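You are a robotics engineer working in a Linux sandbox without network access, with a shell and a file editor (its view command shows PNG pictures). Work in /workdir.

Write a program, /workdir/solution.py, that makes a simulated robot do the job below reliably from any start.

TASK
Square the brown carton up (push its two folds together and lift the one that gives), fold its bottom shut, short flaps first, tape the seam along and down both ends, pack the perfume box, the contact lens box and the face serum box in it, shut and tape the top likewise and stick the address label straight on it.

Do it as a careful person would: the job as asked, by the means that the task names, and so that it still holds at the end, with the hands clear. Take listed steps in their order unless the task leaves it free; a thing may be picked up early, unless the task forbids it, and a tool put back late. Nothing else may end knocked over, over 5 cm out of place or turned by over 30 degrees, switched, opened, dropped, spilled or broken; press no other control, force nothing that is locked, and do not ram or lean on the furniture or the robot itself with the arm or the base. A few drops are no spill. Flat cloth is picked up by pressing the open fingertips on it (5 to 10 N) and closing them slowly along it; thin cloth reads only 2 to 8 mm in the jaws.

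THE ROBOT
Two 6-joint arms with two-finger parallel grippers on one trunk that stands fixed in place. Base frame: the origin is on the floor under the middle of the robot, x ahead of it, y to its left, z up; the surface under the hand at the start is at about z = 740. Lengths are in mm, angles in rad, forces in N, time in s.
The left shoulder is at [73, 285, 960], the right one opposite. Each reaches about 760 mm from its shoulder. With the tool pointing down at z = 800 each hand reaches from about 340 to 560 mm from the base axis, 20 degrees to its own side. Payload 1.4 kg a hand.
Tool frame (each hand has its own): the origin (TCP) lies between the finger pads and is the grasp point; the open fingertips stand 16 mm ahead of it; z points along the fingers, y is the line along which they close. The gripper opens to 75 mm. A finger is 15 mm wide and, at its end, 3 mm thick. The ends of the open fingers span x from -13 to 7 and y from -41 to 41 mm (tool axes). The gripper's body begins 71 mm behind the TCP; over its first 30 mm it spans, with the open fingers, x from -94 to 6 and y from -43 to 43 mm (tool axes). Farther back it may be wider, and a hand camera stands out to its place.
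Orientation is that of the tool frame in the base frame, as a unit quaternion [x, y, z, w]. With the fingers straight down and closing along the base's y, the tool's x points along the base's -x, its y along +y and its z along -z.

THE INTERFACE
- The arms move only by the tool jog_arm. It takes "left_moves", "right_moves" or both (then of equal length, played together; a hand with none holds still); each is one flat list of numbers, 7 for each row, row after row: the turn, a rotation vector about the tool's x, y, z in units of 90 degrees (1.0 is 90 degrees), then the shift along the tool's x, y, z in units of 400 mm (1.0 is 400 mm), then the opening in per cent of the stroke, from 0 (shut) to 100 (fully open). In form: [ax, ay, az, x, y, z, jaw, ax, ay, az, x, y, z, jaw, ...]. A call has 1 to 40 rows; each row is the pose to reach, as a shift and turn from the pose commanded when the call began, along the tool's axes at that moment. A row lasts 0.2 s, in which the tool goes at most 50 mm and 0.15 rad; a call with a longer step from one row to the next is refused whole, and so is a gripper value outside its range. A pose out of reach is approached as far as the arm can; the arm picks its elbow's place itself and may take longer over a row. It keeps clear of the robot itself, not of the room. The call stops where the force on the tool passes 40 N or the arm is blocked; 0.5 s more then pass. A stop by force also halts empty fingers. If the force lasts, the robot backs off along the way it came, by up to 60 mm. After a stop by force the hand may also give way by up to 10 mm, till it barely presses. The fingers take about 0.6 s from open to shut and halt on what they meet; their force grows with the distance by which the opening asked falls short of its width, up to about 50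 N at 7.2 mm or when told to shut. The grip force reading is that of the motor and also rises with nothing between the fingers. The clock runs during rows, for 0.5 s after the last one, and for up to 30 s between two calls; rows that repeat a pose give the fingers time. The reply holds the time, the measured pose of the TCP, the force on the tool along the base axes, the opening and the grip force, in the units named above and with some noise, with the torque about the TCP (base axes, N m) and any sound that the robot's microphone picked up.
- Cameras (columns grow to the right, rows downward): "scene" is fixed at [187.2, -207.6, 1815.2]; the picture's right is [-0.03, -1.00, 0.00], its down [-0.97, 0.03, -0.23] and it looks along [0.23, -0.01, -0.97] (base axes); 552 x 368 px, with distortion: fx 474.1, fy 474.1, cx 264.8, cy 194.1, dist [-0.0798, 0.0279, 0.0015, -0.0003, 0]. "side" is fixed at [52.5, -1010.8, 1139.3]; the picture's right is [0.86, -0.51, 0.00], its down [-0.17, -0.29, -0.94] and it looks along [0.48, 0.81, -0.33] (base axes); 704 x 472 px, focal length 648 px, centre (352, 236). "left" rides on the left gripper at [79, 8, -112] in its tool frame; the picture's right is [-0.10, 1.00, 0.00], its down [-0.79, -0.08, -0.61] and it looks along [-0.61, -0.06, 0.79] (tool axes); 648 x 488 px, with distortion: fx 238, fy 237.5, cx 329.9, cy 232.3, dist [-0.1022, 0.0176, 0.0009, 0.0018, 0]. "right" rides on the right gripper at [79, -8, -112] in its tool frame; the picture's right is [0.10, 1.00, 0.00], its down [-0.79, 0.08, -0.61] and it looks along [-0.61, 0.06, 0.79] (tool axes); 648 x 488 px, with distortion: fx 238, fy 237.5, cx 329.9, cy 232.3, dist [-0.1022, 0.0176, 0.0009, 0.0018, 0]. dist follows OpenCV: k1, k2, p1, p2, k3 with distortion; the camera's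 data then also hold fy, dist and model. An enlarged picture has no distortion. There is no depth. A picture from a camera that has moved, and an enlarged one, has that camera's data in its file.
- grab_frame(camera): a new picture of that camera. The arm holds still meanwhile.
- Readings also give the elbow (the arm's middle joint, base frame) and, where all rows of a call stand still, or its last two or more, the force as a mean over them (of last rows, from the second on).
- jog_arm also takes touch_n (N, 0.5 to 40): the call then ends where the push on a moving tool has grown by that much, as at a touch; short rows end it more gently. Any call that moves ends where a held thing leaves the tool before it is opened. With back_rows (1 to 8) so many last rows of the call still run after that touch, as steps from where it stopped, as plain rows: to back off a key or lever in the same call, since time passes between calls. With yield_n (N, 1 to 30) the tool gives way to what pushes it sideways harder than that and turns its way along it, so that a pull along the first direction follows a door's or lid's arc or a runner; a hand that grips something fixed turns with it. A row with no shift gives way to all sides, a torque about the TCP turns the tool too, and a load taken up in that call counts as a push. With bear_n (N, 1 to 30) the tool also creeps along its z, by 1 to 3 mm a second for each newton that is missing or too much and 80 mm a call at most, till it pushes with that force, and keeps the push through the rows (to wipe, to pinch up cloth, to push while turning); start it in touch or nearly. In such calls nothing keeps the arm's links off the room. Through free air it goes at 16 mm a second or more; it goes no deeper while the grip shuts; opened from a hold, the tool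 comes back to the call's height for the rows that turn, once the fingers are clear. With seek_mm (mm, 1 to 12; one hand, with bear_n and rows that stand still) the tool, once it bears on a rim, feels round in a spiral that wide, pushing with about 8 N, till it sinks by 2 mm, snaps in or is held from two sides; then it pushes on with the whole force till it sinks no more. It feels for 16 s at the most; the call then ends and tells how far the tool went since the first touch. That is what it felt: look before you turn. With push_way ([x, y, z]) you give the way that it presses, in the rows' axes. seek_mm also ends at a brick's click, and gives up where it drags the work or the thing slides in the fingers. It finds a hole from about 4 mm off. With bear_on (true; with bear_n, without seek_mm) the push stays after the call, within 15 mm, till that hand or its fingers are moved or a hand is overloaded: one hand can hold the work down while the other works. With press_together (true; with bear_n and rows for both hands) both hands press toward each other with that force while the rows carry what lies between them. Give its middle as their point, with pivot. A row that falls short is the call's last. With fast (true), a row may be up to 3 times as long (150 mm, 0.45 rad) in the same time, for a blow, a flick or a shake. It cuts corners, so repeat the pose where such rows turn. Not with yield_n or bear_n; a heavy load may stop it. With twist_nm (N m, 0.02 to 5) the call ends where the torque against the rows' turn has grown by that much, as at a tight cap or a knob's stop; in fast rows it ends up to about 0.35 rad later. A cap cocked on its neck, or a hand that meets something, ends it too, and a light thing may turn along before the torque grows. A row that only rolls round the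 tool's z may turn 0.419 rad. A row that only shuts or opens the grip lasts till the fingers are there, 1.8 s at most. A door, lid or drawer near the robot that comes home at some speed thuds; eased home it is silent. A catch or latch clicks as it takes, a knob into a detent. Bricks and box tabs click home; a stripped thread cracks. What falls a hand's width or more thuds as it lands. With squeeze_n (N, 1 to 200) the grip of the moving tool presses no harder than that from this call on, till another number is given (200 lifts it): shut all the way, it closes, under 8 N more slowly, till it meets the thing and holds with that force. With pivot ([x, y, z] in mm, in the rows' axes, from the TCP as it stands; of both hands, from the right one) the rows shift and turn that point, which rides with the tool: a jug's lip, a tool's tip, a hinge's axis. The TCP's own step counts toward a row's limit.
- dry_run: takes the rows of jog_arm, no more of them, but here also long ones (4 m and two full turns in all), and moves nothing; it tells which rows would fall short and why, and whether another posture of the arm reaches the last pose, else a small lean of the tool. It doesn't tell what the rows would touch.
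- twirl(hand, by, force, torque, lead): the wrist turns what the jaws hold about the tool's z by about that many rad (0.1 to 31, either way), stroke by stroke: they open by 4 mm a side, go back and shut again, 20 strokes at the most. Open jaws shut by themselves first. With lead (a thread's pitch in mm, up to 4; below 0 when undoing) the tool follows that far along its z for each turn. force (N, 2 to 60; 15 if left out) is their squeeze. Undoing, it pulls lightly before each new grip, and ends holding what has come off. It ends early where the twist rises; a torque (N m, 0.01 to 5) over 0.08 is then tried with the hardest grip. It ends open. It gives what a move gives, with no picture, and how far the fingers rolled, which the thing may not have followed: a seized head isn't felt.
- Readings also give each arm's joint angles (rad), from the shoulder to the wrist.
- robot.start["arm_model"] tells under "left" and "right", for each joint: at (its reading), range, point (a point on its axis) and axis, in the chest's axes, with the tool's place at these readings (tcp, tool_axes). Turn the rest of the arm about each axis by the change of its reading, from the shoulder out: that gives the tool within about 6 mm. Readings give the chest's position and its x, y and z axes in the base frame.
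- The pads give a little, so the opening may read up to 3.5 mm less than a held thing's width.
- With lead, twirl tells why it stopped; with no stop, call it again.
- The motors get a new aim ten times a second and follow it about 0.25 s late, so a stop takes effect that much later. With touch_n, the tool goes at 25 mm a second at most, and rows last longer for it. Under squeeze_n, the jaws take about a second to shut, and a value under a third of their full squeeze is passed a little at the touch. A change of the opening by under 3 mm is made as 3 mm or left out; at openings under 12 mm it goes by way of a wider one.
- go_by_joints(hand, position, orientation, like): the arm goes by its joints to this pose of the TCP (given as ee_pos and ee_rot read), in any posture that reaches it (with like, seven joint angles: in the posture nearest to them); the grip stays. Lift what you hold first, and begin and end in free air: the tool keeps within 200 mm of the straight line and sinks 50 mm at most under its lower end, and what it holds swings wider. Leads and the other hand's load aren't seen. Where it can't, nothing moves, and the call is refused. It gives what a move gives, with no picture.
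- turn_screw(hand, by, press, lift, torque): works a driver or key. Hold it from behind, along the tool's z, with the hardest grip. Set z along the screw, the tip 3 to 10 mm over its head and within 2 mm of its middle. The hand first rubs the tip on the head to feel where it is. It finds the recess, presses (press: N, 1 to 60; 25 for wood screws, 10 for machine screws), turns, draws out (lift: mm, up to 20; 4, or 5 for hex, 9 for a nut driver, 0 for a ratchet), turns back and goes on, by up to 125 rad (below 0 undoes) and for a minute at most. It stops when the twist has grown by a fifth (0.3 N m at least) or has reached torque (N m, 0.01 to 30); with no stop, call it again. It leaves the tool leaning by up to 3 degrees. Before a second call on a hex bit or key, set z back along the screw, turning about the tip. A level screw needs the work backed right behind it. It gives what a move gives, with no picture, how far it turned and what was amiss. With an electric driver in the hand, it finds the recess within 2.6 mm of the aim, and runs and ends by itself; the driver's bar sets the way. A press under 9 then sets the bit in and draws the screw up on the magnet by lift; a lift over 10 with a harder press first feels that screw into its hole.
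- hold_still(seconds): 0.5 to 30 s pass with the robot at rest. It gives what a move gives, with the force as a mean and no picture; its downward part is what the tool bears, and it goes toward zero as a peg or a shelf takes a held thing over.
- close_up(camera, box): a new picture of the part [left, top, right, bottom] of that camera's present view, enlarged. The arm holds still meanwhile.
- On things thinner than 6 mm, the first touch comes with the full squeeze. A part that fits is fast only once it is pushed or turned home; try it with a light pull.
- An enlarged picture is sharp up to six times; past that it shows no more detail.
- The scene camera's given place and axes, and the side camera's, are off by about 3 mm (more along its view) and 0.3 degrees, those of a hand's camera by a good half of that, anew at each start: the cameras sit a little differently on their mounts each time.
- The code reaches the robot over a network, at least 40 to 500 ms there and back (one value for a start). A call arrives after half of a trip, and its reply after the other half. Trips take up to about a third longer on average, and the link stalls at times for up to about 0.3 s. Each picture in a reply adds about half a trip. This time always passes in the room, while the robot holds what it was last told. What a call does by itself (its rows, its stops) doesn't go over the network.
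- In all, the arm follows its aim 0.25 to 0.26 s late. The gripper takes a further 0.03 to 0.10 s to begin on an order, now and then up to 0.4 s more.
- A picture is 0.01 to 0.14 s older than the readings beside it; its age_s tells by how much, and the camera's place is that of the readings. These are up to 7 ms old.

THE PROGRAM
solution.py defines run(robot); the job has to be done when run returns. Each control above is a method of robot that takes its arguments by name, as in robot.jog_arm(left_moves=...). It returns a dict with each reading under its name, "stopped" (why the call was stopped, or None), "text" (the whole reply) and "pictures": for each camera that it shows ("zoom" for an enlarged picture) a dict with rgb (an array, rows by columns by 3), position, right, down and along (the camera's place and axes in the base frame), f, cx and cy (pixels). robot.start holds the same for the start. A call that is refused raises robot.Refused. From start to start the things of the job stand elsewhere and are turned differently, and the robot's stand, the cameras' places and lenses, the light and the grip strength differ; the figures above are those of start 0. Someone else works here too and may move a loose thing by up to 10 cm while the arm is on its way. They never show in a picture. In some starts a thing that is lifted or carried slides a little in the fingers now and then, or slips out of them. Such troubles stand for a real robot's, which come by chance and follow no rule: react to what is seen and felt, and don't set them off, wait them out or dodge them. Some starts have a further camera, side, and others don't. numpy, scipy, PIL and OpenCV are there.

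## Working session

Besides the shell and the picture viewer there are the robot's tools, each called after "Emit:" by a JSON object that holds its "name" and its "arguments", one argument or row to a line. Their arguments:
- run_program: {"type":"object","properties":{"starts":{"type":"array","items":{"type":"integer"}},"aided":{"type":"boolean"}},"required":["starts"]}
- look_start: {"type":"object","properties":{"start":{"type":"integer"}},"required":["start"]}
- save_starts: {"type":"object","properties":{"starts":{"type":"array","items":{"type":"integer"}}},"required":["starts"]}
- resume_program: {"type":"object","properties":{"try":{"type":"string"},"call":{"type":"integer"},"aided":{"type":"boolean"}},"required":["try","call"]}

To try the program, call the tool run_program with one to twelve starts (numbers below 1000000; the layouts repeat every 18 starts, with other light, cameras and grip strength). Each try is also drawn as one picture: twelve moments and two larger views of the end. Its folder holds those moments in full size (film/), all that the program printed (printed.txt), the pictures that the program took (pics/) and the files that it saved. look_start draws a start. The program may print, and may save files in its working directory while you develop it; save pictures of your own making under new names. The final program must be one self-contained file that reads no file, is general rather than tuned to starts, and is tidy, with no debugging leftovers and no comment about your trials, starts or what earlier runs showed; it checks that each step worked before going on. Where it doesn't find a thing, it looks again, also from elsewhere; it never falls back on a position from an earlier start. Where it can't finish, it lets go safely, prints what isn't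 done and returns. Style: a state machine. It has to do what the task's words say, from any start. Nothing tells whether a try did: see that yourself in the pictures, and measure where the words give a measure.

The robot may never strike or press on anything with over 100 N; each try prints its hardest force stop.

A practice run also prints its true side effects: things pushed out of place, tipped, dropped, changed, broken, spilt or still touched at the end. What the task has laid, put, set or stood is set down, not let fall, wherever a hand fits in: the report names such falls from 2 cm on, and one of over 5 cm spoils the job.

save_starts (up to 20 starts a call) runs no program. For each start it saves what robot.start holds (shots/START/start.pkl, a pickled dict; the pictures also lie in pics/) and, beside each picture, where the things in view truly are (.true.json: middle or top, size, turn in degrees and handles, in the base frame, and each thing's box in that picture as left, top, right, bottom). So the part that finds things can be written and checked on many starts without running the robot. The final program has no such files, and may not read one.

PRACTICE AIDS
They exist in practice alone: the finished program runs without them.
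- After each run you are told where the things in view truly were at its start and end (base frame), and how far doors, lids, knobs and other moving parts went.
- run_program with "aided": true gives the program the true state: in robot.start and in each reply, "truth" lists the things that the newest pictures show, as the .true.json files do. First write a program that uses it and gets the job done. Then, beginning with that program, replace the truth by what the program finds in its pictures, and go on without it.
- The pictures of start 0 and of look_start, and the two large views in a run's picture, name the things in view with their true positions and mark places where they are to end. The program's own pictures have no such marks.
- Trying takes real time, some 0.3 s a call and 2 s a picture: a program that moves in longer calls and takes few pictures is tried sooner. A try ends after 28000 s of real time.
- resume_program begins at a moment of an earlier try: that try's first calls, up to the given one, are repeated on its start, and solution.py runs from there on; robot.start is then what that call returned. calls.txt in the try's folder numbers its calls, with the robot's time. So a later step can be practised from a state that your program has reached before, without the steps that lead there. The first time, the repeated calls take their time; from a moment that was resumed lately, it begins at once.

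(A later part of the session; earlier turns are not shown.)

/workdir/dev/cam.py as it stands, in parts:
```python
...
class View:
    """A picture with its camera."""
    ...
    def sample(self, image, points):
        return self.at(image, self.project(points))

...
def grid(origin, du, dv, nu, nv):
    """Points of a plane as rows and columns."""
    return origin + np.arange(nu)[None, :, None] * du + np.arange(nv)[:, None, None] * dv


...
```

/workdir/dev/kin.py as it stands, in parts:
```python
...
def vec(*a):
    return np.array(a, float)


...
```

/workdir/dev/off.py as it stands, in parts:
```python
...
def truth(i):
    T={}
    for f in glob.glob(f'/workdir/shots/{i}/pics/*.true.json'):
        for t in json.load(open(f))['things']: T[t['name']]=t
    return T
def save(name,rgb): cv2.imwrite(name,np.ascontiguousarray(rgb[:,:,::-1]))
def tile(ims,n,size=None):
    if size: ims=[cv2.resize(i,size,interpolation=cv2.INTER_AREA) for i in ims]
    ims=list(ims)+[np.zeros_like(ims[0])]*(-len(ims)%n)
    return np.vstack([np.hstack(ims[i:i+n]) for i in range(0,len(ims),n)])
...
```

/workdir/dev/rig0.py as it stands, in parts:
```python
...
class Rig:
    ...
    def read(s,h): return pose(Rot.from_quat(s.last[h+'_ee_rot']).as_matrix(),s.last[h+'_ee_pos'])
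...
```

```bash
cd /workdir && cat dev/kin.py dev/cam.py dev/body.py
```

```text
import numpy as np
import cv2
from scipy.optimize import least_squares
from scipy.spatial.transform import Rotation as Rot

# ---------------------------------------------------------------- geometry

X, Y, Z = np.eye(3)
DEG = np.pi / 180
LEFT, RIGHT = "left", "right"


def vec(*a):
    return np.array(a, float)


def unit(v):
    v = np.asarray(v, float)
    return v / np.linalg.norm(v)


def wrap(a):
    return (a + np.pi) % (2 * np.pi) - np.pi


def rot(axis, angle):
    return cv2.Rodrigues(unit(axis) * angle)[0]


def rotvec(R):
    return Rot.from_matrix(R).as_rotvec()


def pose(R, p):
    T = np.eye(4)
    T[:3, :3], T[:3, 3] = R, p
    return T


def inv(T):
    return pose(T[:3, :3].T, -T[:3, :3].T @ T[:3, 3])


def apply(T, p):
    return np.asarray(p, float) @ T[:3, :3].T + T[:3, 3]


def shifted(T, d):
    return pose(T[:3, :3], T[:3, 3] + d)


def turned(T, axis, angle, about):
    R = rot(axis, angle)
    return pose(R @ T[:3, :3], about + R @ (T[:3, 3] - about))


def frame(z, x):
    """Axes with the given z, and x as near to the given one as can be."""
    z = unit(z)
    x = unit(x - z * np.dot(x, z))
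    return np.column_stack([x, np.cross(z, x), z])


def blend(A, B, s):
    R = A[:3, :3] @ cv2.Rodrigues(rotvec(A[:3, :3].T @ B[:3, :3]) * s)[0]
    return pose(R, A[:3, 3] + s * (B[:3, 3] - A[:3, 3]))


def apart(A, B):
    """Distance and angle between two poses."""
    c = (np.trace(A[:3, :3].T @ B[:3, :3]) - 1) / 2
    return np.linalg.norm(A[:3, 3] - B[:3, 3]), np.arccos(np.clip(c, -1, 1))


# ---------------------------------------------------------------- arm model

SIDE = {LEFT: 1.0, RIGHT: -1.0}
MOUNT = {LEFT: vec(60, 300, 960), RIGHT: vec(60, -300, 960)}
SHOULDER, UPPER, FORE, WRIST, HAND, OFFSET, BEND = 20.0, 264.0, 252.2, 74.0, 166.3, 44.0, 0.2402
Q_LOW = vec(-2.583, -1.536, 0.035, -1.536, 0.035, -2.059)
Q_HIGH = vec(3.019, 2.059, 3.054, 1.536, 3.107, 2.059)


def chain(hand, q):
    """Tool pose, joint points and joint axes at the six joint angles q."""
    s = SIDE[hand]
    radial = vec(np.cos(q[0]), -s * np.sin(q[0]), 0)
    normal = vec(-radial[1], radial[0], 0)

    def way(a):
        return radial * np.sin(a) + Z * np.cos(a)

    p1 = MOUNT[hand] + SHOULDER * radial
    p2 = p1 + UPPER * way(q[1])
    p3 = p2 + FORE * way(q[1] + q[2] - BEND)
    pitch = q[1] + q[2] + q[3]
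    p4 = p3 + WRIST * way(pitch)
    back = way(pitch + np.pi / 2)
    z = way(pitch) * np.sin(q[4]) - s * normal * np.cos(q[4])
    side = vec(z[1] * back[2] - z[2] * back[1], z[2] * back[0] - z[0] * back[2], z[0] * back[1] - z[1] * back[0])
    x = back * np.cos(q[5]) - s * side * np.sin(q[5])
    y = side * np.cos(q[5]) + s * back * np.sin(q[5])
    T = pose(np.column_stack([x, y, z]), p4 + HAND * z + OFFSET * x)
    return T, np.array([MOUNT[hand], p1, p2, p3, p4, p4]), np.array([-s * Z, normal, normal, normal, -s * back, -s * z])


def solve(hand, T):
    """Joint angles for a tool pose (elbow up), and how far they are from their ends (rad; below 0: out of reach)."""
    s = SIDE[hand]
    x, z = T[:3, 0], T[:3, 2]
    w = T[:3, 3] - HAND * z - OFFSET * x - MOUNT[hand]
    yaw = np.arctan2(w[1], w[0])
    radial = vec(np.cos(yaw), np.sin(yaw), 0)
    normal = vec(-radial[1], radial[0], 0)
    pitch = np.arctan2(z @ radial, z[2]) % (2 * np.pi)
    r = w @ radial - SHOULDER - WRIST * np.sin(pitch)
    h = w[2] - WRIST * np.cos(pitch)
    c = (r * r + h * h - UPPER ** 2 - FORE ** 2) / (2 * UPPER * FORE)
    elbow = np.arccos(np.clip(c, -1, 1))
    q1 = np.arctan2(r, h) - np.arctan2(FORE * np.sin(elbow), UPPER + FORE * np.cos(elbow))
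    q2 = elbow + BEND
    back = radial * np.cos(pitch) - Z * np.sin(pitch)
    q5 = np.arctan2(s * (T[:3, 1] @ back), x @ back)
    q = vec(-s * yaw, q1, q2, wrap(pitch - q1 - q2), np.arccos(np.clip(-s * (z @ normal), -1, 1)), q5)
    stretch = elbow - 0.3 if c < 1 else -0.3 - (c - 1)
    return q, min(np.min(q - Q_LOW), np.min(Q_HIGH - q), stretch)

# ---------------------------------------------------------------- pictures

# Colours as (log red/green, log green/blue) against the table's white, and how far they may stray.
BROWN, PINK, BLUE, GREEN = (0.21, 0.31, 0.15), (0.31, -0.12, 0.17), (-0.55, -0.37, 0.3), (-0.26, 0.15, 0.15)
RED, AMBER = (0.95, 0.05, 0.4), (0.45, 0.9, 0.35)


class View:
    """A picture with its camera."""

    def __init__(self, data, T=None, white=None):
        self.rgb = np.ascontiguousarray(data["rgb"])
        self.f = vec(data["f"], data.get("fy", data["f"]))
        self.c = vec(data["cx"], data["cy"]) - 0.5
        self.dist = np.zeros(5) if data.get("dist") is None else np.array(data["dist"], float)
        self.T = pose(frame(data["along"], np.array(data["right"])), data["position"]) if T is None else T
        self.size = self.rgb.shape[1::-1]
        self.white = self.table_white() if white is None else white
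        self.level = cv2.GaussianBlur(self.rgb.astype(np.float32), (0, 0), 0.8) / self.white.astype(np.float32)
        logs = np.log(self.level + 0.02)
        self.chroma = logs[..., :2] - logs[..., 1:]
        self.grey = self.level.mean(2)
        self.hidden = self.mount = None

    def table_white(self):
        """The colour of the table top: the commonest bright, nearly grey one."""
        px = self.project(grid(vec(200, -750, TABLE), 8 * X, 8 * Y, 70, 150).reshape(-1, 3))
        px = px[self.inside(px)].round().astype(int)
        rgb = cv2.blur(self.rgb, (3, 3)).astype(float) + 1
        c = rgb[px[:, 1], px[:, 0]] if len(px) > 500 else rgb[::4, ::4].reshape(-1, 3)
        c = c[c[:, 1] > 0.7 * np.percentile(c[:, 1], 90)]
        chroma = np.log(c[:, :2] / c[:, 1:])
        grey = (np.abs(chroma - (0.02, 0.1)) < (0.13, 0.19)).all(1)
        return np.median(c[grey] if grey.sum() > 30 else c, 0)

    def mask(self, colour):
        return (np.linalg.norm(self.chroma - np.float32(colour[:2]), axis=2) < colour[2]) & (self.grey > 0.12)

    def project(self, points, T=None):
        T = self.T if T is None else T
        p = (np.asarray(points, float) - T[:3, 3]) @ T[:3, :3]
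        depth = np.maximum(p[..., 2], 1.0)
        x, y = np.clip(p[..., 0] / depth, -4, 4), np.clip(p[..., 1] / depth, -4, 4)
        k1, k2, p1, p2, k3 = self.dist
        r2 = x * x + y * y
        k = 1 + r2 * (k1 + r2 * (k2 + r2 * k3))
        u = x * k + 2 * p1 * x * y + p2 * (r2 + 2 * x * x)
        v = y * k + p1 * (r2 + 2 * y * y) + 2 * p2 * x * y
        return np.stack([u, v], -1) * self.f + self.c

    def rays(self, pixels):
        K = np.array([[self.f[0], 0, self.c[0]], [0, self.f[1], self.c[1]], [0, 0, 1]])
        px = np.asarray(pixels, float).reshape(-1, 1, 2)
        xy = cv2.undistortPointsIter(px, K, self.dist, None, None, (cv2.TERM_CRITERIA_COUNT, 30, 0))[:, 0]
        return np.column_stack([xy, np.ones(len(xy))]) @ self.T[:3, :3].T

    def on_level(self, pixels, z):
        d = self.rays(pixels)
        return self.T[:3, 3] + d * ((z - self.T[2, 3]) / d[:, 2])[:, None]

    def inside(self, px, margin=0):
        return np.all((px >= margin) & (px <= np.array(self.size) - 1 - margin), -1)

    def at(self, image, px):
        px = px.astype(np.float32)
        return cv2.remap(image, px[..., 0], px[..., 1], cv2.INTER_LINEAR)

    def sample(self, image, points):
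        return self.at(image, self.project(points))

    def tint(self, colour):
        """How much of a colour each pixel has; grey and black give none."""
        way = vec(colour[0], colour[1]) / (colour[0] ** 2 + colour[1] ** 2)
        return ((self.chroma @ way) * self.grey).astype(np.float32)


def grid(origin, du, dv, nu, nv):
    """Points of a plane as rows and columns."""
    return origin + np.arange(nu)[None, :, None] * du + np.arange(nv)[:, None, None] * dv


class Plan:
    """The table seen from above at some height, made from one picture."""

    def __init__(self, view, z, step=2.0, low=(120, -850), high=(800, 520)):
        self.view, self.step, self.origin = view, step, vec(low[0], low[1], z)
        points = grid(self.origin, step * X, step * Y, int((high[0] - low[0]) / step), int((high[1] - low[1]) / step))
        self.px = view.project(points)
        self.seen = view.inside(self.px, 1)

    def of(self, image):
        return self.view.at(image.astype(np.float32), self.px)

    def patches(self, mask, least, close=5):
        """The points of each patch of at least so many square mm, the largest first."""
        m = (self.of(mask) > 0.5).astype(np.uint8)
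        m = cv2.morphologyEx(m, cv2.MORPH_OPEN, np.ones((2, 2), np.uint8), anchor=(0, 0))
        m = cv2.morphologyEx(m, cv2.MORPH_CLOSE, np.ones((close, close), np.uint8))
        _, labels, stats, _ = cv2.connectedComponentsWithStats(m)
        order = [i for i in np.argsort(-stats[:, 4]) if i and stats[i, 4] * self.step ** 2 >= least]
        return [np.argwhere(labels == i)[:, ::-1] * self.step + self.origin[:2] for i in order]


def rectangle(points):
    """Middle, direction of the long side, length and width of the least rectangle round some points."""
    middle, (a, b), angle = cv2.minAreaRect(points.astype(np.float32))
    return vec(*middle), angle * DEG + (np.pi / 2 if b > a else 0), max(a, b), min(a, b)


def edge_points(corners, step=5.0):
    """Points along a line of corners, with the line's direction at each."""
    points, along = [], []
    for a, b in zip(corners[:-1], corners[1:]):
        a, b = np.array(a, float), np.array(b, float)
        n = max(1, int(np.linalg.norm(b - a) / step))
        points.append(a + ((np.arange(n) + 0.5) / n)[:, None] * (b - a))
        along.append(np.tile(unit(b - a), (n, 1)))
    return np.vstack(points), np.vstack(along)


def find_edges(view, T, image, points, along, outward, reach, least):
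    """Where the image falls off most, across each edge point and within reach (pixels) of it."""
    px = view.project(points, T)
    tangent = view.project(points + along, T) - px
    tangent /= np.linalg.norm(tangent, axis=1)[:, None] + 1e-9
    normal = tangent[:, ::-1] * (1, -1)
    normal *= np.sign(((view.project(points + outward, T) - px) * normal).sum(1))[:, None]
    steps = np.arange(-reach - 1.5, reach + 1.51, 0.25)
    across = px[:, None] + steps[None, :, None] * normal[:, None]
    line = view.at(image, across)
    fall = line[:, :-12] - line[:, 12:]
    fall[~(view.inside(across[:, :-12], 1) & view.inside(across[:, 12:], 1))] = 0
    best = (fall * (1 - 0.3 * np.abs(steps[6:-6]) / reach)).argmax(1)
    found = px + normal * steps[best + 6][:, None]
    return found, normal, fall[np.arange(len(best)), best] > least


def own_hand(view, gap):
    """The pixels of a hand's picture that its own fingers and body cover."""
    mask = np.zeros(view.size[::-1], np.uint8)
    for sign in (1, -1):
        finger = np.array([(7, -1, 18), (7, 5, 18), (-11, -1, 18), (-11, 5, 18), (7, -1, -62), (7, 30, -62),
                           (-60, -1, -40), (-60, 20, -62)], float)
        finger[:, 1] = sign * (finger[:, 1] + gap / 2)
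        cv2.fillConvexPoly(mask, cv2.convexHull(view.project(finger, view.mount).astype(np.int32)), 1)
    palm = np.array([(x, y, z) for x in (8, -95) for y in (-66, 66) for z in (-56, -86)] + [(-15, 30, -200), (-15, -30, -200)])
    cv2.fillConvexPoly(mask, cv2.convexHull(view.project(palm, view.mount).astype(np.int32)), 1)
    return cv2.dilate(mask, np.ones((7, 7), np.uint8)) > 0


def nudged(T, x):
    return T @ pose(cv2.Rodrigues(np.asarray(x[:3], float))[0], x[3:6])

# ---------------------------------------------------------------- shapes and clearance

TABLE = 740.0
TIP = vec(0, 0, 16)
# Balls (x, y, z, radius) in the tool frame; a finger's y counts from its inner face.
FINGER = np.array([
    (3, 1.5, 14, 2), (-6, 1.5, 14, 2), (2, 3, 0, 4), (-10, 3, 4, 3), (-21, 3, -2, 3), (0, 6, -15, 6), (-17, 5, -16, 6),
    (-34, 4, -16, 4), (-2, 9, -32, 8), (-22, 8, -33, 9), (-48, 5, -31, 5), (-3, 17, -50, 9), (-25, 12, -50, 11),
    (-48, 8, -49, 9), (-66, 5, -43, 6), (-82, 4, -50, 6), (-98, 3, -53, 6)], float)
PALM = np.array(
    [(x, y, -74, 13) for x in (-6, -31, -57, -83) for y in (-31, 0, 31)]
    + [(-44, 0, z, 31) for z in (-95, -118, -142, -166)] + [(-84, 0, -96, 16)]
    + [(x, 0, -122, 8) for x in (-5, 15, 35, 55)] + [(85, 0, -120, 23)], float)


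def hand_balls(gap):
    one = FINGER + vec(0, gap / 2, 0, 0)
    return np.vstack([one, one * vec(1, -1, 1, 1), PALM])


def arm_balls(hand, q):
    _, p, axes = chain(hand, q)
    away = SIDE[hand] * axes[4]
    balls = [np.r_[p[4] + 46 * away, 34], np.r_[(p[3] + p[4]) / 2 + 30 * away, 32], np.r_[p[3], 42]]
    balls += [np.r_[p[2] + s * (p[3] - p[2]), 42] for s in (0, 0.2, 0.4, 0.6, 0.8)]
    return np.array(balls)


def balls_at(hand, T, gap, load=None):
    """The balls of hand, load and arm with the tool at T, in the base frame."""
    b = hand_balls(gap) if load is None else np.vstack([hand_balls(gap), load])
    return np.vstack([np.column_stack([apply(T, b[:, :3]), b[:, 3]]), arm_balls(hand, solve(hand, T)[0])])


def box_distance(T, half, balls):
    d = np.abs((balls[:, :3] - T[:3, 3]) @ T[:3, :3]) - half
    return np.linalg.norm(np.maximum(d, 0), axis=1) + np.minimum(d.max(1), 0) - balls[:, 3]


def clearance(balls, boxes):
    return min([box_distance(T, half, balls).min() for T, half in boxes], default=999.0)


def ball_clearance(a, b):
    return (np.linalg.norm(a[:, None, :3] - b[None, :, :3], axis=2) - a[:, None, 3] - b[None, :, 3]).min()


def block(x, y, yaw, size, foot=TABLE):
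    """An upright box as (pose of its middle, half sizes)."""
    return pose(rot(Z, yaw), (x, y, foot + size[2] / 2)), np.array(size, float) / 2
```

```bash
cd /workdir && cat dev/flat.py dev/rig0.py dev/exp.py dev/off.py
```

```text
# ---------------------------------------------------------------- the flat carton

# The carton's frame: origin on the table under the middle of the wall that lies undermost, x along
# that wall to the right, y toward the top flaps, z up.
FLAT_OUTLINE = [
    [(-102, -52), (-102, -123.5), (42, -123.5)], [(48, -127.3), (253.5, -127.3), (253.5, -53)],
    [(256.5, -50), (256.5, 50)], [(253.5, 53), (253.5, 127.3), (48, 127.3)],
    [(42, 123.5), (-102, 123.5), (-102, 52)], [(-106, 45), (-106, -45)]]


def flat_edges():
    lines = [[(u, v, min(12.5, 10.8 + 0.035 * u) if u < 45 else 12.5) for u, v in line] for line in FLAT_OUTLINE]
    points, along = (np.vstack(a) for a in zip(*map(edge_points, lines)))
    return points, along, np.cross(along, Z)


def fit_edges(view, edges, C, image, place, size, reaches, least=0.2):
    """Fits a thing's edges to a picture. place(x) gives the camera's pose in the thing's frame.

    Returns x, the share of the edge points that were found where they belong, and the fit's normal matrix.
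    """
    points, along, outward = edges
    x = np.zeros(len(size))
    for reach in reaches:
        found, normal, ok = find_edges(view, place(x), image, points, along, outward, reach, least)
        if view.hidden is not None:
            ok &= view.at(view.hidden.astype(np.uint8), found[None])[0] == 0
        if ok.sum() < 12:
            return x, 0.0, None

        def misses(y):
            return ((view.project(points[ok], place(y)) - found[ok]) * normal[ok]).sum(1)

        fit = least_squares(misses, x, loss="cauchy", f_scale=max(0.5, reach / 6), x_scale=size, max_nfev=15)
        x = fit.x
    return x, (np.abs(fit.fun) < 1.2).sum() / len(points), fit.jac.T @ fit.jac


def slid(C, x):
    """C moved over the table by x, y and turned about its own origin."""
    return pose(rot(Z, x[2]) @ C[:3, :3], C[:3, 3] + vec(x[0], x[1], 0))


def guess_flat(view):
    for points in Plan(view, TABLE + 10).patches(view.mask(BROWN), 45000, 9):
        middle, yaw, length, width = rectangle(points)
        if abs(length - 362) < 30 and abs(width - 254) < 30:
            R = rot(Z, yaw if np.sin(yaw) < 0 else yaw + np.pi)
            return pose(R, np.r_[middle, TABLE] - 75 * R[:, 0])
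    return None


def fit_flat(view, C):
    """The flat carton's pose from a picture whose camera is known."""
    x, share, _ = fit_edges(view, flat_edges(), C, view.tint(BROWN), lambda x: inv(slid(C, x)) @ view.T,
                            (1, 1, 0.005), (14, 7, 4))
    return slid(C, x), share


def fit_camera(view, C, reaches=(32, 20, 10, 5, 3)):
    """A camera's pose from its picture of the flat carton."""
    start = inv(C) @ view.T
    x, share, normal = fit_edges(view, flat_edges(), C, view.tint(BROWN), lambda x: nudged(start, x),
                                 (0.005,) * 3 + (1,) * 3, reaches)
    return nudged(view.T, x), share, normal
import pickle, time, os
np.set_printoptions(precision=1,suppress=True,linewidth=200)
def down(yaw=0.,pitch=0.,roll=0.):
    """tool down; yaw about base z; pitch>0 leans fingers outward (toward tool -x)"""
    return rot(Z,yaw*DEG)@rot(Y,-pitch*DEG)@rot(X,roll*DEG)@np.diag([-1.,1,-1])
def tip(R,p,off=(0,0,16)): return pose(R,np.array(p,float)-R@np.array(off,float))
CAL={RIGHT:(vec(-0.71,-0.18,0.92,-0.38,1.03,-1.95)*DEG,vec(1.12,7.33,3.9)),LEFT:(vec(0.39,0.3,-0.31,3.78,1.2,3.03)*DEG,vec(18.44,4.2,-2.52))}
_log=open('log.txt','w')
def log(*a): print(*a,file=_log,flush=True)
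class Counter:
    def __init__(s,r): s.r=r;s.n=0
    def __getattr__(s,k):
        def f(**kw):
            s.n+=1
            return getattr(s.r,k)(**kw)
        return f
class Rig:
    def __init__(s,robot,resume=None):
        s.r=Counter(robot); s.last=robot.start
        s.raw={h:s.read(h) for h in (LEFT,RIGHT)}
        s.jaw={h:100. for h in (LEFT,RIGHT)}
        s.k=0;s.mem={}
        if resume:
            d=pickle.load(open(glob.glob(f'/workdir/runs/{resume[0]}_*/{resume[1]}.ck')[0],'rb'))
            s.raw,s.jaw,s.r.n,s.last,s.mem=d
    def ck(s,name):
        s.last=s.r.hold_still(seconds=0.5)
        pickle.dump((s.raw,s.jaw,s.r.n,s.last,s.mem),open(name+'.ck','wb'));print('CK',name,s.r.n);log('CK',name,s.r.n)
    def true(s,h,T): return shifted(chain(h,solve(h,T)[0]+CAL[h][0])[0],CAL[h][1])
    def toraw(s,h,T):
        q,m=solve(h,shifted(T,-CAL[h][1]));q=q-CAL[h][0]
        if m<-0.25 or np.any(q<Q_LOW+.02) or np.any(q>Q_HIGH-.02): raise Exception(f'reach {h} {T[:3,3]} {q/DEG} {m}')
        return chain(h,q)[0]
    @property
    def cmd(s): return {h:s.true(h,s.raw[h]) for h in s.raw}
    def read(s,h): return pose(Rot.from_quat(s.last[h+'_ee_rot']).as_matrix(),s.last[h+'_ee_pos'])
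    def meas(s,h): return s.true(h,s.read(h))
    def q(s,h): return np.delete(s.last[h+'_joint angles'],2)
    def F(s,h): return np.array(s.last.get(h+'_mean force',s.last[h+'_wrist_force']))
    def show(s,tag,hs=(LEFT,RIGHT)):
        for h in hs:
            M=s.meas(h);C=s.cmd[h]
            log(f"{tag} t={s.last['time']} {h[0]} p",M[:3,3],'dp',M[:3,3]-C[:3,3],'dr',rotvec(M[:3,:3]@C[:3,:3].T)/DEG,'F',s.F(h),'gap',s.last[h+'_finger_gap'],s.last[h+'_grasp_force'])
    def heard(s):
        for l in s.last['text'].split('\n'):
            if not l.startswith(('left_','right_','time','chest','left joints','right joints')): log('   TEXT',l)
    def goj(s,h,T):
        T=s.toraw(h,T)
        s.last=s.r.go_by_joints(hand=h,position=T[:3,3].tolist(),orientation=Rot.from_matrix(T[:3,:3]).as_quat().tolist())
        s.raw[h]=T;s.heard()
    def rows(s,paths,jaws=None,**kw):
        n=max(len(p) for p in paths.values())
        paths={h:[s.toraw(h,T) for T in list(p)+[p[-1]]*(n-len(p))] for h,p in paths.items()}
        for i in range(0,n,40):
            a={}
            for h,p in paths.items():
                j=s.jaw[h] if not jaws or h not in jaws else jaws[h]
                m=[]
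                for T in p[i:i+40]:
                    D=inv(s.raw[h])@T
                    m+=list(rotvec(D[:3,:3])/(np.pi/2))+list(D[:3,3]/400)+[j]
                a[h+'_moves']=[float(v) for v in m]
            s.last=s.r.jog_arm(**a,**kw);s.heard()
            for h,p in paths.items():
                s.raw[h]=p[min(i+39,n-1)]
                if jaws and h in jaws: s.jaw[h]=jaws[h]
            if s.last['stopped']:
                for h in paths: s.raw[h]=s.read(h)
                if 'passed its limit' in s.last['stopped'] or 'block' in s.last['stopped']:
                    s.show('stop');s.zoom('scene',vec(400,-110,830),220,'stop');s.zoom('side',vec(400,-110,830),220,'stop');raise SystemExit
                return False
        return True
    def move(s,left=None,right=None,v=35.,w=0.12,jaws=None,**kw):
        ways={h:(p if isinstance(p,list) else [p]) for h,p in ((LEFT,left),(RIGHT,right)) if p is not None}
        k=max(len(p) for p in ways.values())
        cur=s.cmd;paths={h:[] for h in ways}
        for i in range(k):
            tg={h:p[min(i,len(p)-1)] for h,p in ways.items()}
            n=max(1,int(np.ceil(max(max(apart(cur[h],tg[h])[0]/v,apart(cur[h],tg[h])[1]/w) for h in ways))))
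            for h in ways:
                paths[h]+=[blend(cur[h],tg[h],(j+1)/n) for j in range(n)]
                cur[h]=tg[h]
        return s.rows(paths,jaws,**kw)
    def by(s,h,d,**kw): return s.move(**{h:shifted(s.cmd[h],np.array(d,float))},**kw)
    def grip(s,h,j,n=1,**kw): return s.rows({h:[s.cmd[h]]*n},{h:j},**kw)
    def pic(s,cam,name=None,box=None):
        r=s.r.close_up(camera=cam,box=[int(b) for b in box]) if box is not None else s.r.grab_frame(camera=cam)
        p=list(r['pictures'].values())[0]
        s.truth=r.get('truth',[])
        if name:
            s.k+=1
            im=p['rgb'][:,:,::-1].copy();cv2.putText(im,name,(5,22),0,.7,(0,255,255),2)
            cv2.imwrite(f'v{s.k:03d}_{name}.png',im)
        return p
    def zoom(s,cam,at,r,name=None):
        if cam not in s.mem: s.mem[cam]=s.pic(cam)
        v=View(s.mem[cam])
        c=v.project(at);k=r*v.f[0]/np.linalg.norm(v.T[:3,3]-at);w,h=v.size
        b=[max(0,c[0]-k*1.5),max(0,c[1]-k),min(w,c[0]+k*1.5),min(h,c[1]+k)]
        return s.pic(cam,name,b)
    def angles(s,tag='',fresh=False):
        T={t['name'].replace('brown carton','c'):t for t in (s.truth if fresh else s.last.get('truth',[]))}
        c=T.get('c',{})
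        log(tag,'carton',c.get('centre'),c.get('yaw'),c.get('tilt'),' '.join(sorted(f"{''.join(w[0] for w in k.split()[1:3])}={t['now']:.0f}" for k,t in T.items() if 'now' in t)))
        return T
import glob
def run(robot):
    for h in CAL: CAL[h]=(np.zeros(6),np.zeros(3))
    g=Rig(robot)
    def jmove(h,T):
        q0=solve(h,g.cmd[h])[0];q1=solve(h,T)[0]
        n=2
        while True:
            P=[chain(h,q0+(q1-q0)*i/n)[0] for i in range(n+1)]
            d=np.array([apart(a,b) for a,b in zip(P[:-1],P[1:])]).max(0)
            if d[0]<45 and d[1]<0.14: break
            n+=1
        g.rows({h:P[1:]});return q1-q0
    park={LEFT:pose(down(40),(260,520,1000)),RIGHT:pose(down(-40),(260,-520,1000))}
    for h in park: jmove(h,park[h])
    v=View(g.pic('scene','s'));C=guess_flat(v);log(C)
    v=View(g.zoom('scene',apply(C,(75,0,10)),190,'z'),white=v.white);C,sh=fit_flat(v,C);log(C,sh)
    g.angles('',True)
    rng=np.random.default_rng(1);data=[];mid=apply(C,(75,0,10))
    for h in (LEFT,RIGHT):
        k=0
        while k<26:
            R=down(rng.uniform(-90,90),rng.uniform(-40,10),rng.uniform(-50,50))
            al=R@unit(vec(-.61,0,.79)+0.45*vec(.79,0,.61));cam=mid+rng.normal(0,25,3)*[1,1,0]-al*rng.uniform(260,360)
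            T=pose(R,cam-R@vec(79,0,-112));q,m=solve(h,T)
            if m<0.15 or T[2,3]<900 or T[0,3]>520 or T[0,3]<220 or al[2]>-.6: continue
            dq=jmove(h,T);k+=1
            data.append(dict(hand=h,cmd=T,meas=g.read(h),q=g.q(h),dq=dq,pic=g.pic(h),F=g.F(h)))
        jmove(h,park[h])
    pickle.dump((C,data),open('data.pkl','wb'))
import sys,pickle,json,glob,os
exec(open('/workdir/dev/kin.py').read()); exec(open('/workdir/dev/cam.py').read())
np.set_printoptions(precision=1,suppress=True,linewidth=200)
from PIL import Image
def loadpic(path):
    d=json.load(open(path.replace('.png','.json')));d['rgb']=np.array(Image.open(path).convert('RGB'));return d
def truth(i):
    T={}
    for f in glob.glob(f'/workdir/shots/{i}/pics/*.true.json'):
        for t in json.load(open(f))['things']: T[t['name']]=t
    return T
def save(name,rgb): cv2.imwrite(name,np.ascontiguousarray(rgb[:,:,::-1]))
def tile(ims,n,size=None):
    if size: ims=[cv2.resize(i,size,interpolation=cv2.INTER_AREA) for i in ims]
    ims=list(ims)+[np.zeros_like(ims[0])]*(-len(ims)%n)
    return np.vstack([np.hstack(ims[i:i+n]) for i in range(0,len(ims),n)])
exec(open('/workdir/dev/body.py').read())
def down(yaw=0.,pitch=0.,roll=0.): return rot(Z,yaw*DEG)@rot(Y,-pitch*DEG)@rot(X,roll*DEG)@np.diag([-1.,1,-1])
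def tip(R,p,off=(0,0,16)): return pose(R,np.array(p,float)-R@np.array(off,float))
exec(open('/workdir/dev/flat.py').read())
```

View /workdir/start0/pics/000_side.png

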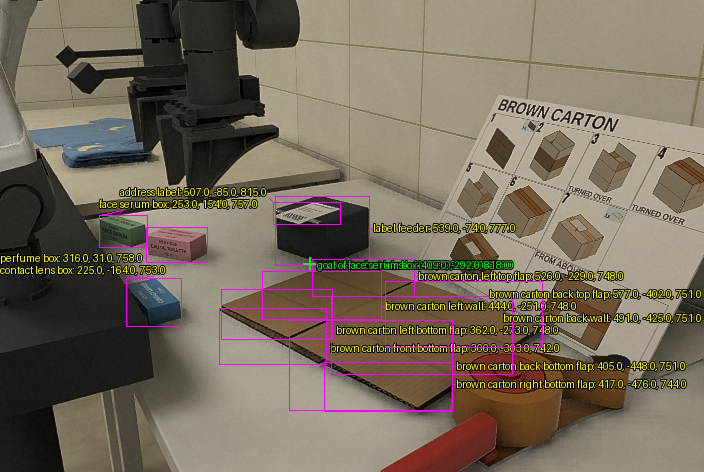

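View /workdir/start0/pics/000_scene.png

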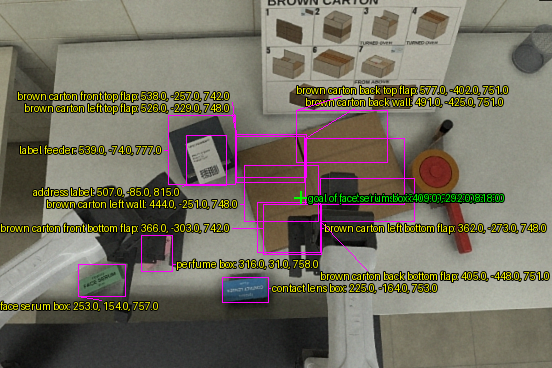

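```bash
cd /workdir && python3 -c "
exec(open('dev/off.py').read())
T=truth(11)
for k,t in T.items(): print(json.dumps(t))
"; ls runs/002_start3 runs/003_start2 runs/004_start7
```

```text
{"name": "brown carton", "centre": [440.0, -175.0, 742.0], "size": [210.0, 101.0, 4.0], "yaw": -86.0, "tilt": 0, "foot_top_z": [740.0, 743.0], "box": [74, 230, 112, 267]}
{"name": "perfume box", "centre": [399.0, 2.0, 758.0], "size": [88.0, 46.0, 36.0], "yaw": -91.0, "tilt": 0, "foot_top_z": [740.0, 776.0], "box": [72, 221, 136, 257]}
{"name": "brown carton inside", "top": [396.0, -178.0, 818.0], "size": [198.0, 138.0], "yaw": -86.0}
{"name": "contact lens box", "centre": [464.0, 203.0, 753.0], "size": [96.0, 44.0, 26.0], "yaw": -175.0, "tilt": 0, "foot_top_z": [740.0, 766.0], "box": [187, 228, 227, 269]}
{"name": "face serum box", "centre": [294.0, 295.0, 757.0], "size": [92.0, 34.0, 34.0], "yaw": 16.0, "tilt": 0, "foot_top_z": [740.0, 774.0], "box": [186, 121, 257, 199]}
{"name": "address label", "centre": [498.0, 100.0, 815.0], "size": [60.0, 100.0, 0.0], "yaw": -90.0, "tilt": 0, "foot_top_z": [814.0, 816.0], "box": [131, 275, 179, 312]}
{"name": "brown carton left bottom flap", "centre": [354.0, -151.0, 748.0], "handles": [[326.0, -177.0, 749.0]], "moves": "turns", "axis": [0.07, -1.0, 0.03], "pivot": [392.0, -148.0, 748.0], "now": 0.0, "shut_open": [90.0, 0.0], "box": [-10, 200, 77, 246]}
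{"name": "brown carton front bottom flap", "centre": [352.0, -181.0, 742.0], "handles": [[320.0, -149.0, 742.0]], "moves": "turns", "axis": [-0.07, 1.0, 0.0], "pivot": [390.0, -178.0, 742.0], "now": 0.0, "shut_open": [90.0, 0.0], "box": [-10, 197, 77, 231]}
{"name": "brown carton left wall", "centre": [438.0, -145.0, 748.0], "moves": "turns", "axis": [-1.0, -0.07, 0.0], "pivot": [444.0, -219.0, 749.0], "now": 2.0, "shut_open": [90.0, 0.0], "box": [24, 233, 110, 277]}
{"name": "brown carton back bottom flap", "centre": [363.0, -331.0, 751.0], "handles": [[336.0, -367.0, 751.0]], "moves": "turns", "axis": [0.07, -1.0, 0.0], "pivot": [401.0, -328.0, 751.0], "now": 0.0, "shut_open": [90.0, 0.0], "box": [-10, 221, 23, 251]}
{"name": "brown carton right bottom flap", "centre": [369.0, -360.0, 744.0], "handles": [[337.0, -339.0, 744.0]], "moves": "turns", "axis": [-0.07, 1.0, -0.03], "pivot": [407.0, -358.0, 744.0], "now": -0.0, "shut_open": [90.0, 0.0]}
{"name": "brown carton back wall", "centre": [451.0, -324.0, 751.0], "moves": "turns", "axis": [-1.0, -0.07, 0.0], "pivot": [459.0, -429.0, 749.0], "now": 178.0, "shut_open": [90.0, 0.0], "box": [-10, 243, 64, 287]}
{"name": "brown carton left top flap", "centre": [523.0, -138.0, 748.0], "handles": [[553.0, -136.0, 748.0]], "moves": "turns", "axis": [-0.07, 1.0, -0.03], "pivot": [485.0, -141.0, 748.0], "now": 0.0, "shut_open": [90.0, 0.0], "box": [63, 266, 131, 298]}
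{"name": "brown carton front top flap", "centre": [529.0, -168.0, 742.0], "handles": [[559.0, -166.0, 742.0]], "moves": "turns", "axis": [0.07, -1.0, 0.0], "pivot": [491.0, -171.0, 742.0], "now": 0.0, "shut_open": [90.0, 0.0], "box": [111, 267, 132, 287]}
{"name": "brown carton right wall", "centre": [454.0, -354.0, 744.0], "moves": "turns", "axis": [-1.0, -0.07, 0.0], "pivot": [448.0, -279.0, 743.0], "now": 2.0, "shut_open": [90.0, 0.0]}
{"name": "brown carton back top flap", "centre": [540.0, -318.0, 751.0], "handles": [[570.0, -315.0, 751.0]], "moves": "turns", "axis": [-0.07, 1.0, 0.0], "pivot": [502.0, -320.0, 751.0], "now": 0.0, "shut_open": [90.0, 0.0], "box": [6, 275, 88, 304]}
runs/002_start3:
calls.txt
carton.png
feeder.png
feeder2.png
film
film.png
gun.png
hand.png
pics
printed.txt
sheet.png
sheet1.png
sheet2.png
sheet3.png
sheet4.png
solution.py

runs/003_start2:
calls.txt
film
film.png
g0.png
g1.png
g2.png
g3.png
g4.png
g5.png
pics
printed.txt
solution.py

runs/004_start7:
calls.txt
data.pkl
film
film.png
pics
printed.txt
solution.py
```

```bash
cd /workdir && python3 -c "
exec(open('dev/off.py').read())
ims=[cv2.imread(f'runs/003_start2/g{i}.png')[:,:,::-1] for i in range(6)]
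ims=[(255*(i/255.)**0.7).astype(np.uint8) for i in ims]
save('/tmp/a.png',tile(ims,3,(600,420)))
ims=[cv2.imread(f'runs/002_start3/sheet{i}.png')[:,:,::-1] for i in range(1,5)]
save('/tmp/b.png',tile(ims,2,(700,470)))
"
```

```text
(no output)
```

View /tmp/a.png

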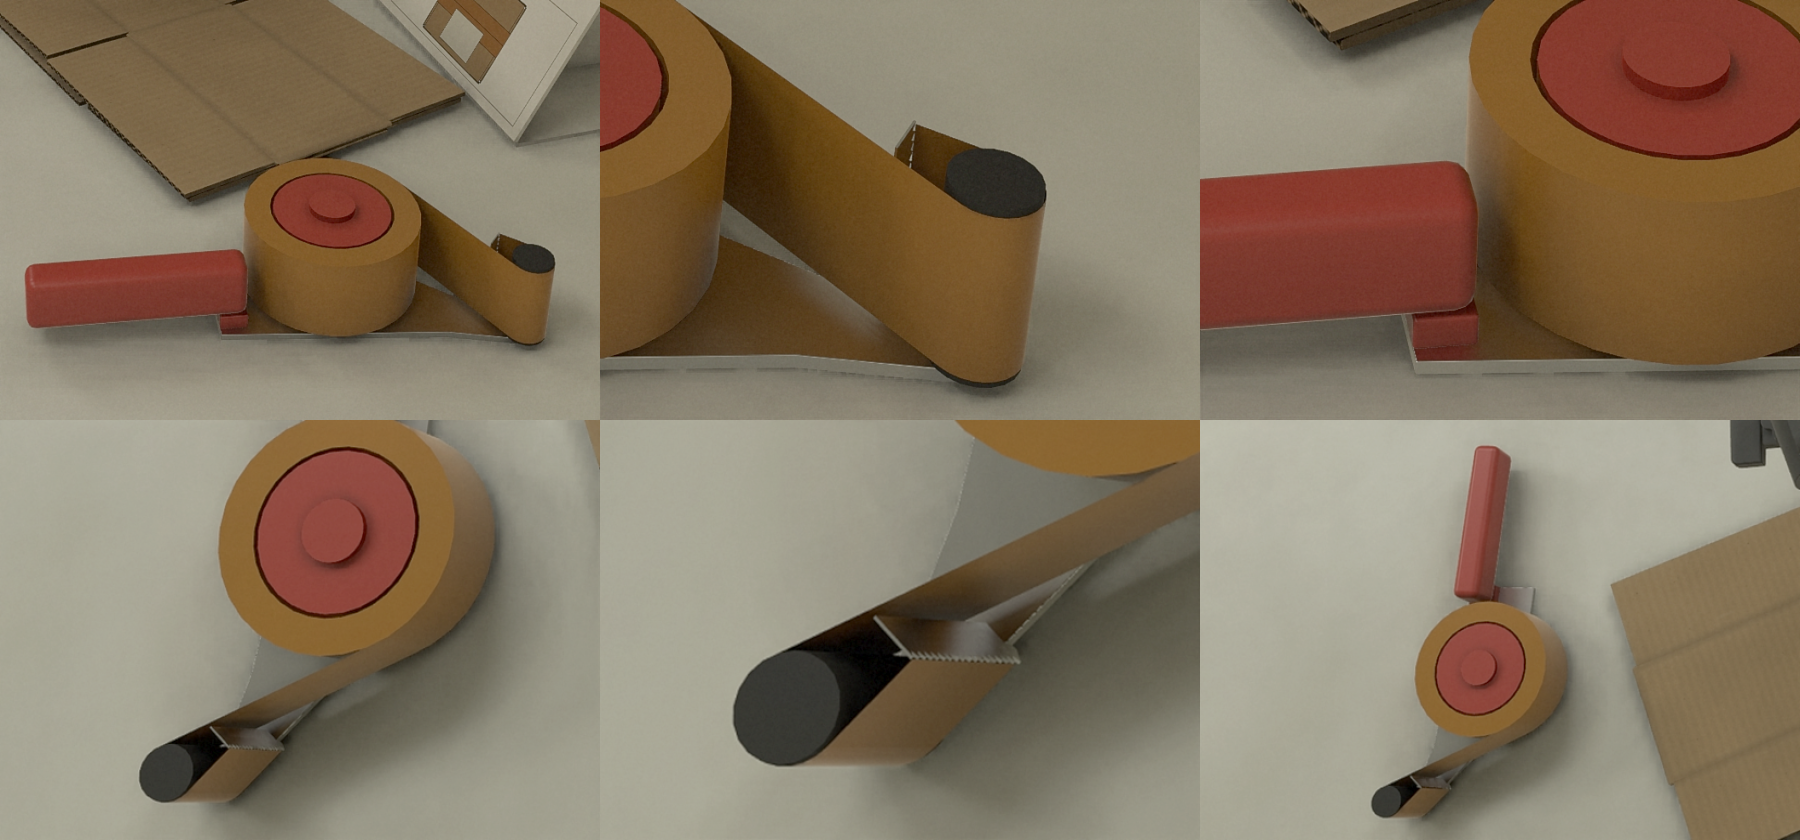

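View /tmp/b.png

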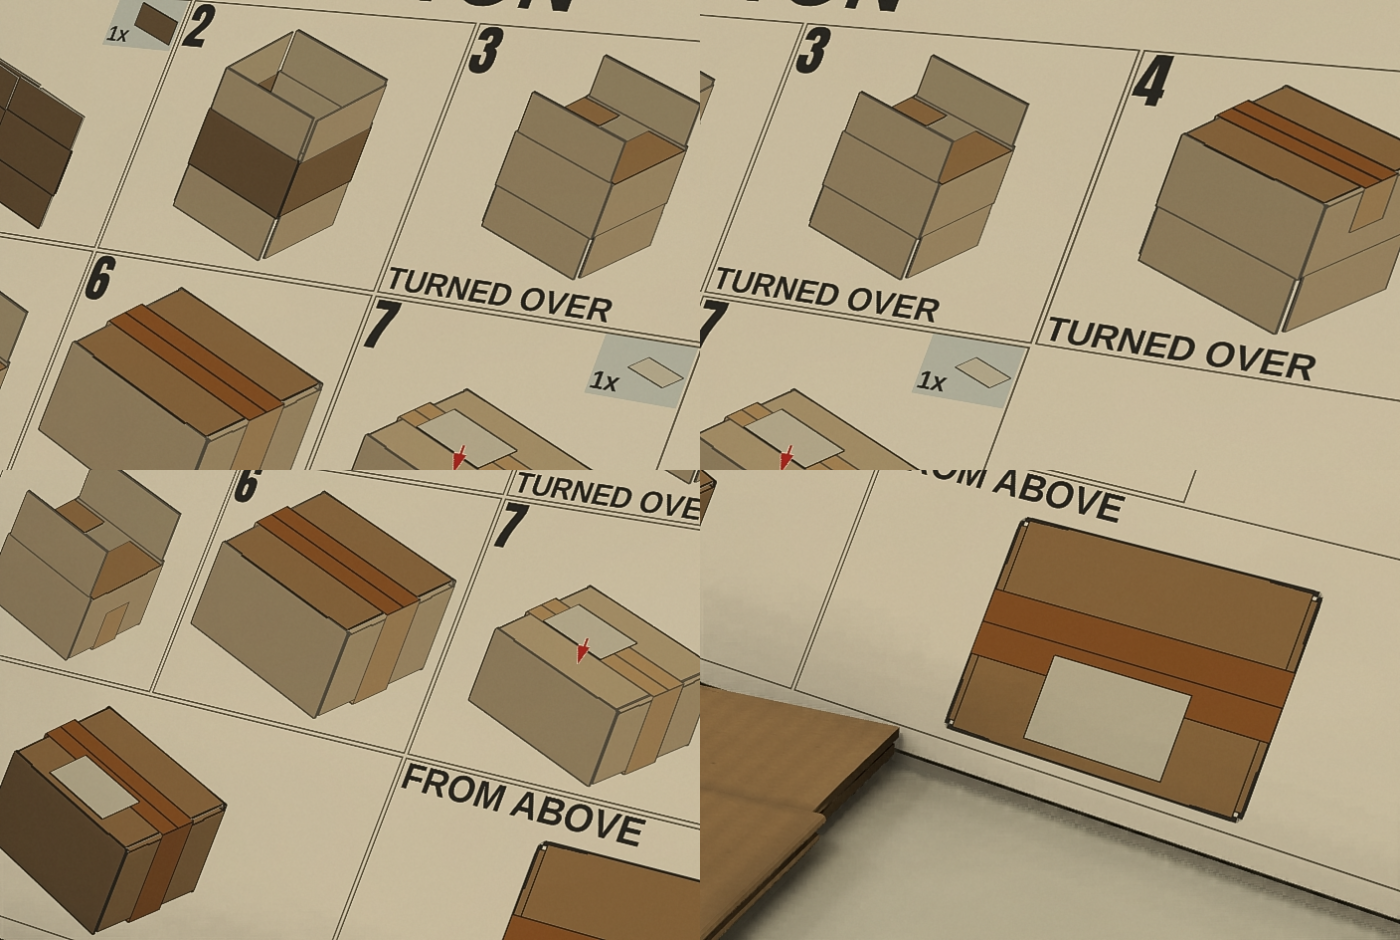

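```bash
cd /workdir
python3 -c "
exec(open('dev/off.py').read())
for i in range(18):
    T=truth(i);c=T['brown carton']
    s=f\"{i:2d} c {c['centre'][:2]} {c['yaw']}\"
    for k in ('label feeder','red tape gun','perfume box','contact lens box','face serum box'):
        t=T.get(k)
        s+=' | '+k.split()[0][:4]+' '+(str([int(v) for v in t.get('centre',t.get('middle',[0,0]))[:2]])+' '+str(int(t.get('yaw',0))) if t else '-')
    print(s.replace('.0',''))
print(set(k for i in range(18) for k in truth(i)))
print([truth(i).get('red tape gun') for i in range(18)][:6])
"; cat runs/009_start11/calls.txt | head -8 | cut -c1-200
```

```text
 0 c [452, -280] -75 | labe [539, -74] -71 | red - | perf [316, 31] -53 | cont [225, -164] 95 | face [253, 154] -68
 1 c [529, -151] -72 | labe - | red - | perf [381, 36] -178 | cont [420, 220] 142 | face [490, 38] 33
 2 c [487, -170] -74 | labe - | red - | perf [297, -29] -116 | cont [491, 220] -151 | face [327, 208] 24
 3 c [489, -87] -63 | labe - | red - | perf [467, 170] 47 | cont [400, 319] -66 | face [590, 282] 6
 4 c [400, -65] -90 | labe [531, 150] -90 | red - | perf [291, 92] -92 | cont [376, 371] 158 | face [350, 230] 111
1 1.6 s jog_arm
2 4.3 s jog_arm
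3 4.5 s grab_frame
4 4.8 s grab_frame
5 5.0 s close_up
6 9.6 s jog_arm
7 9.8 s grab_frame
8 12.0 s jog_armTraceback (most recent call last):
  File "<string>", line 4, in <module>
    T=truth(i);c=T['brown carton']
                 ~^^^^^^^^^^^^^^^^
KeyError: 'brown carton'
```

```bash
cd /workdir && python3 -c "
exec(open('dev/off.py').read())
ims=[]
for i in range(18):
    S=pickle.load(open(f'shots/{i}/start.pkl','rb'))
    v=View(S['pictures']['scene'])
    P=grid(vec(900,560,745),-4*Y,-4*X,360,220)
    im=v.sample(v.rgb,P)
    im=(255*np.clip(im/v.white*0.8,0,1)**0.8).astype(np.uint8)
    cv2.putText(im,str(i),(3,16),0,.6,(255,255,0),2)
    ims.append(im)
save('/tmp/a.png',tile(ims,4))
"
```

```text
(no output)
```

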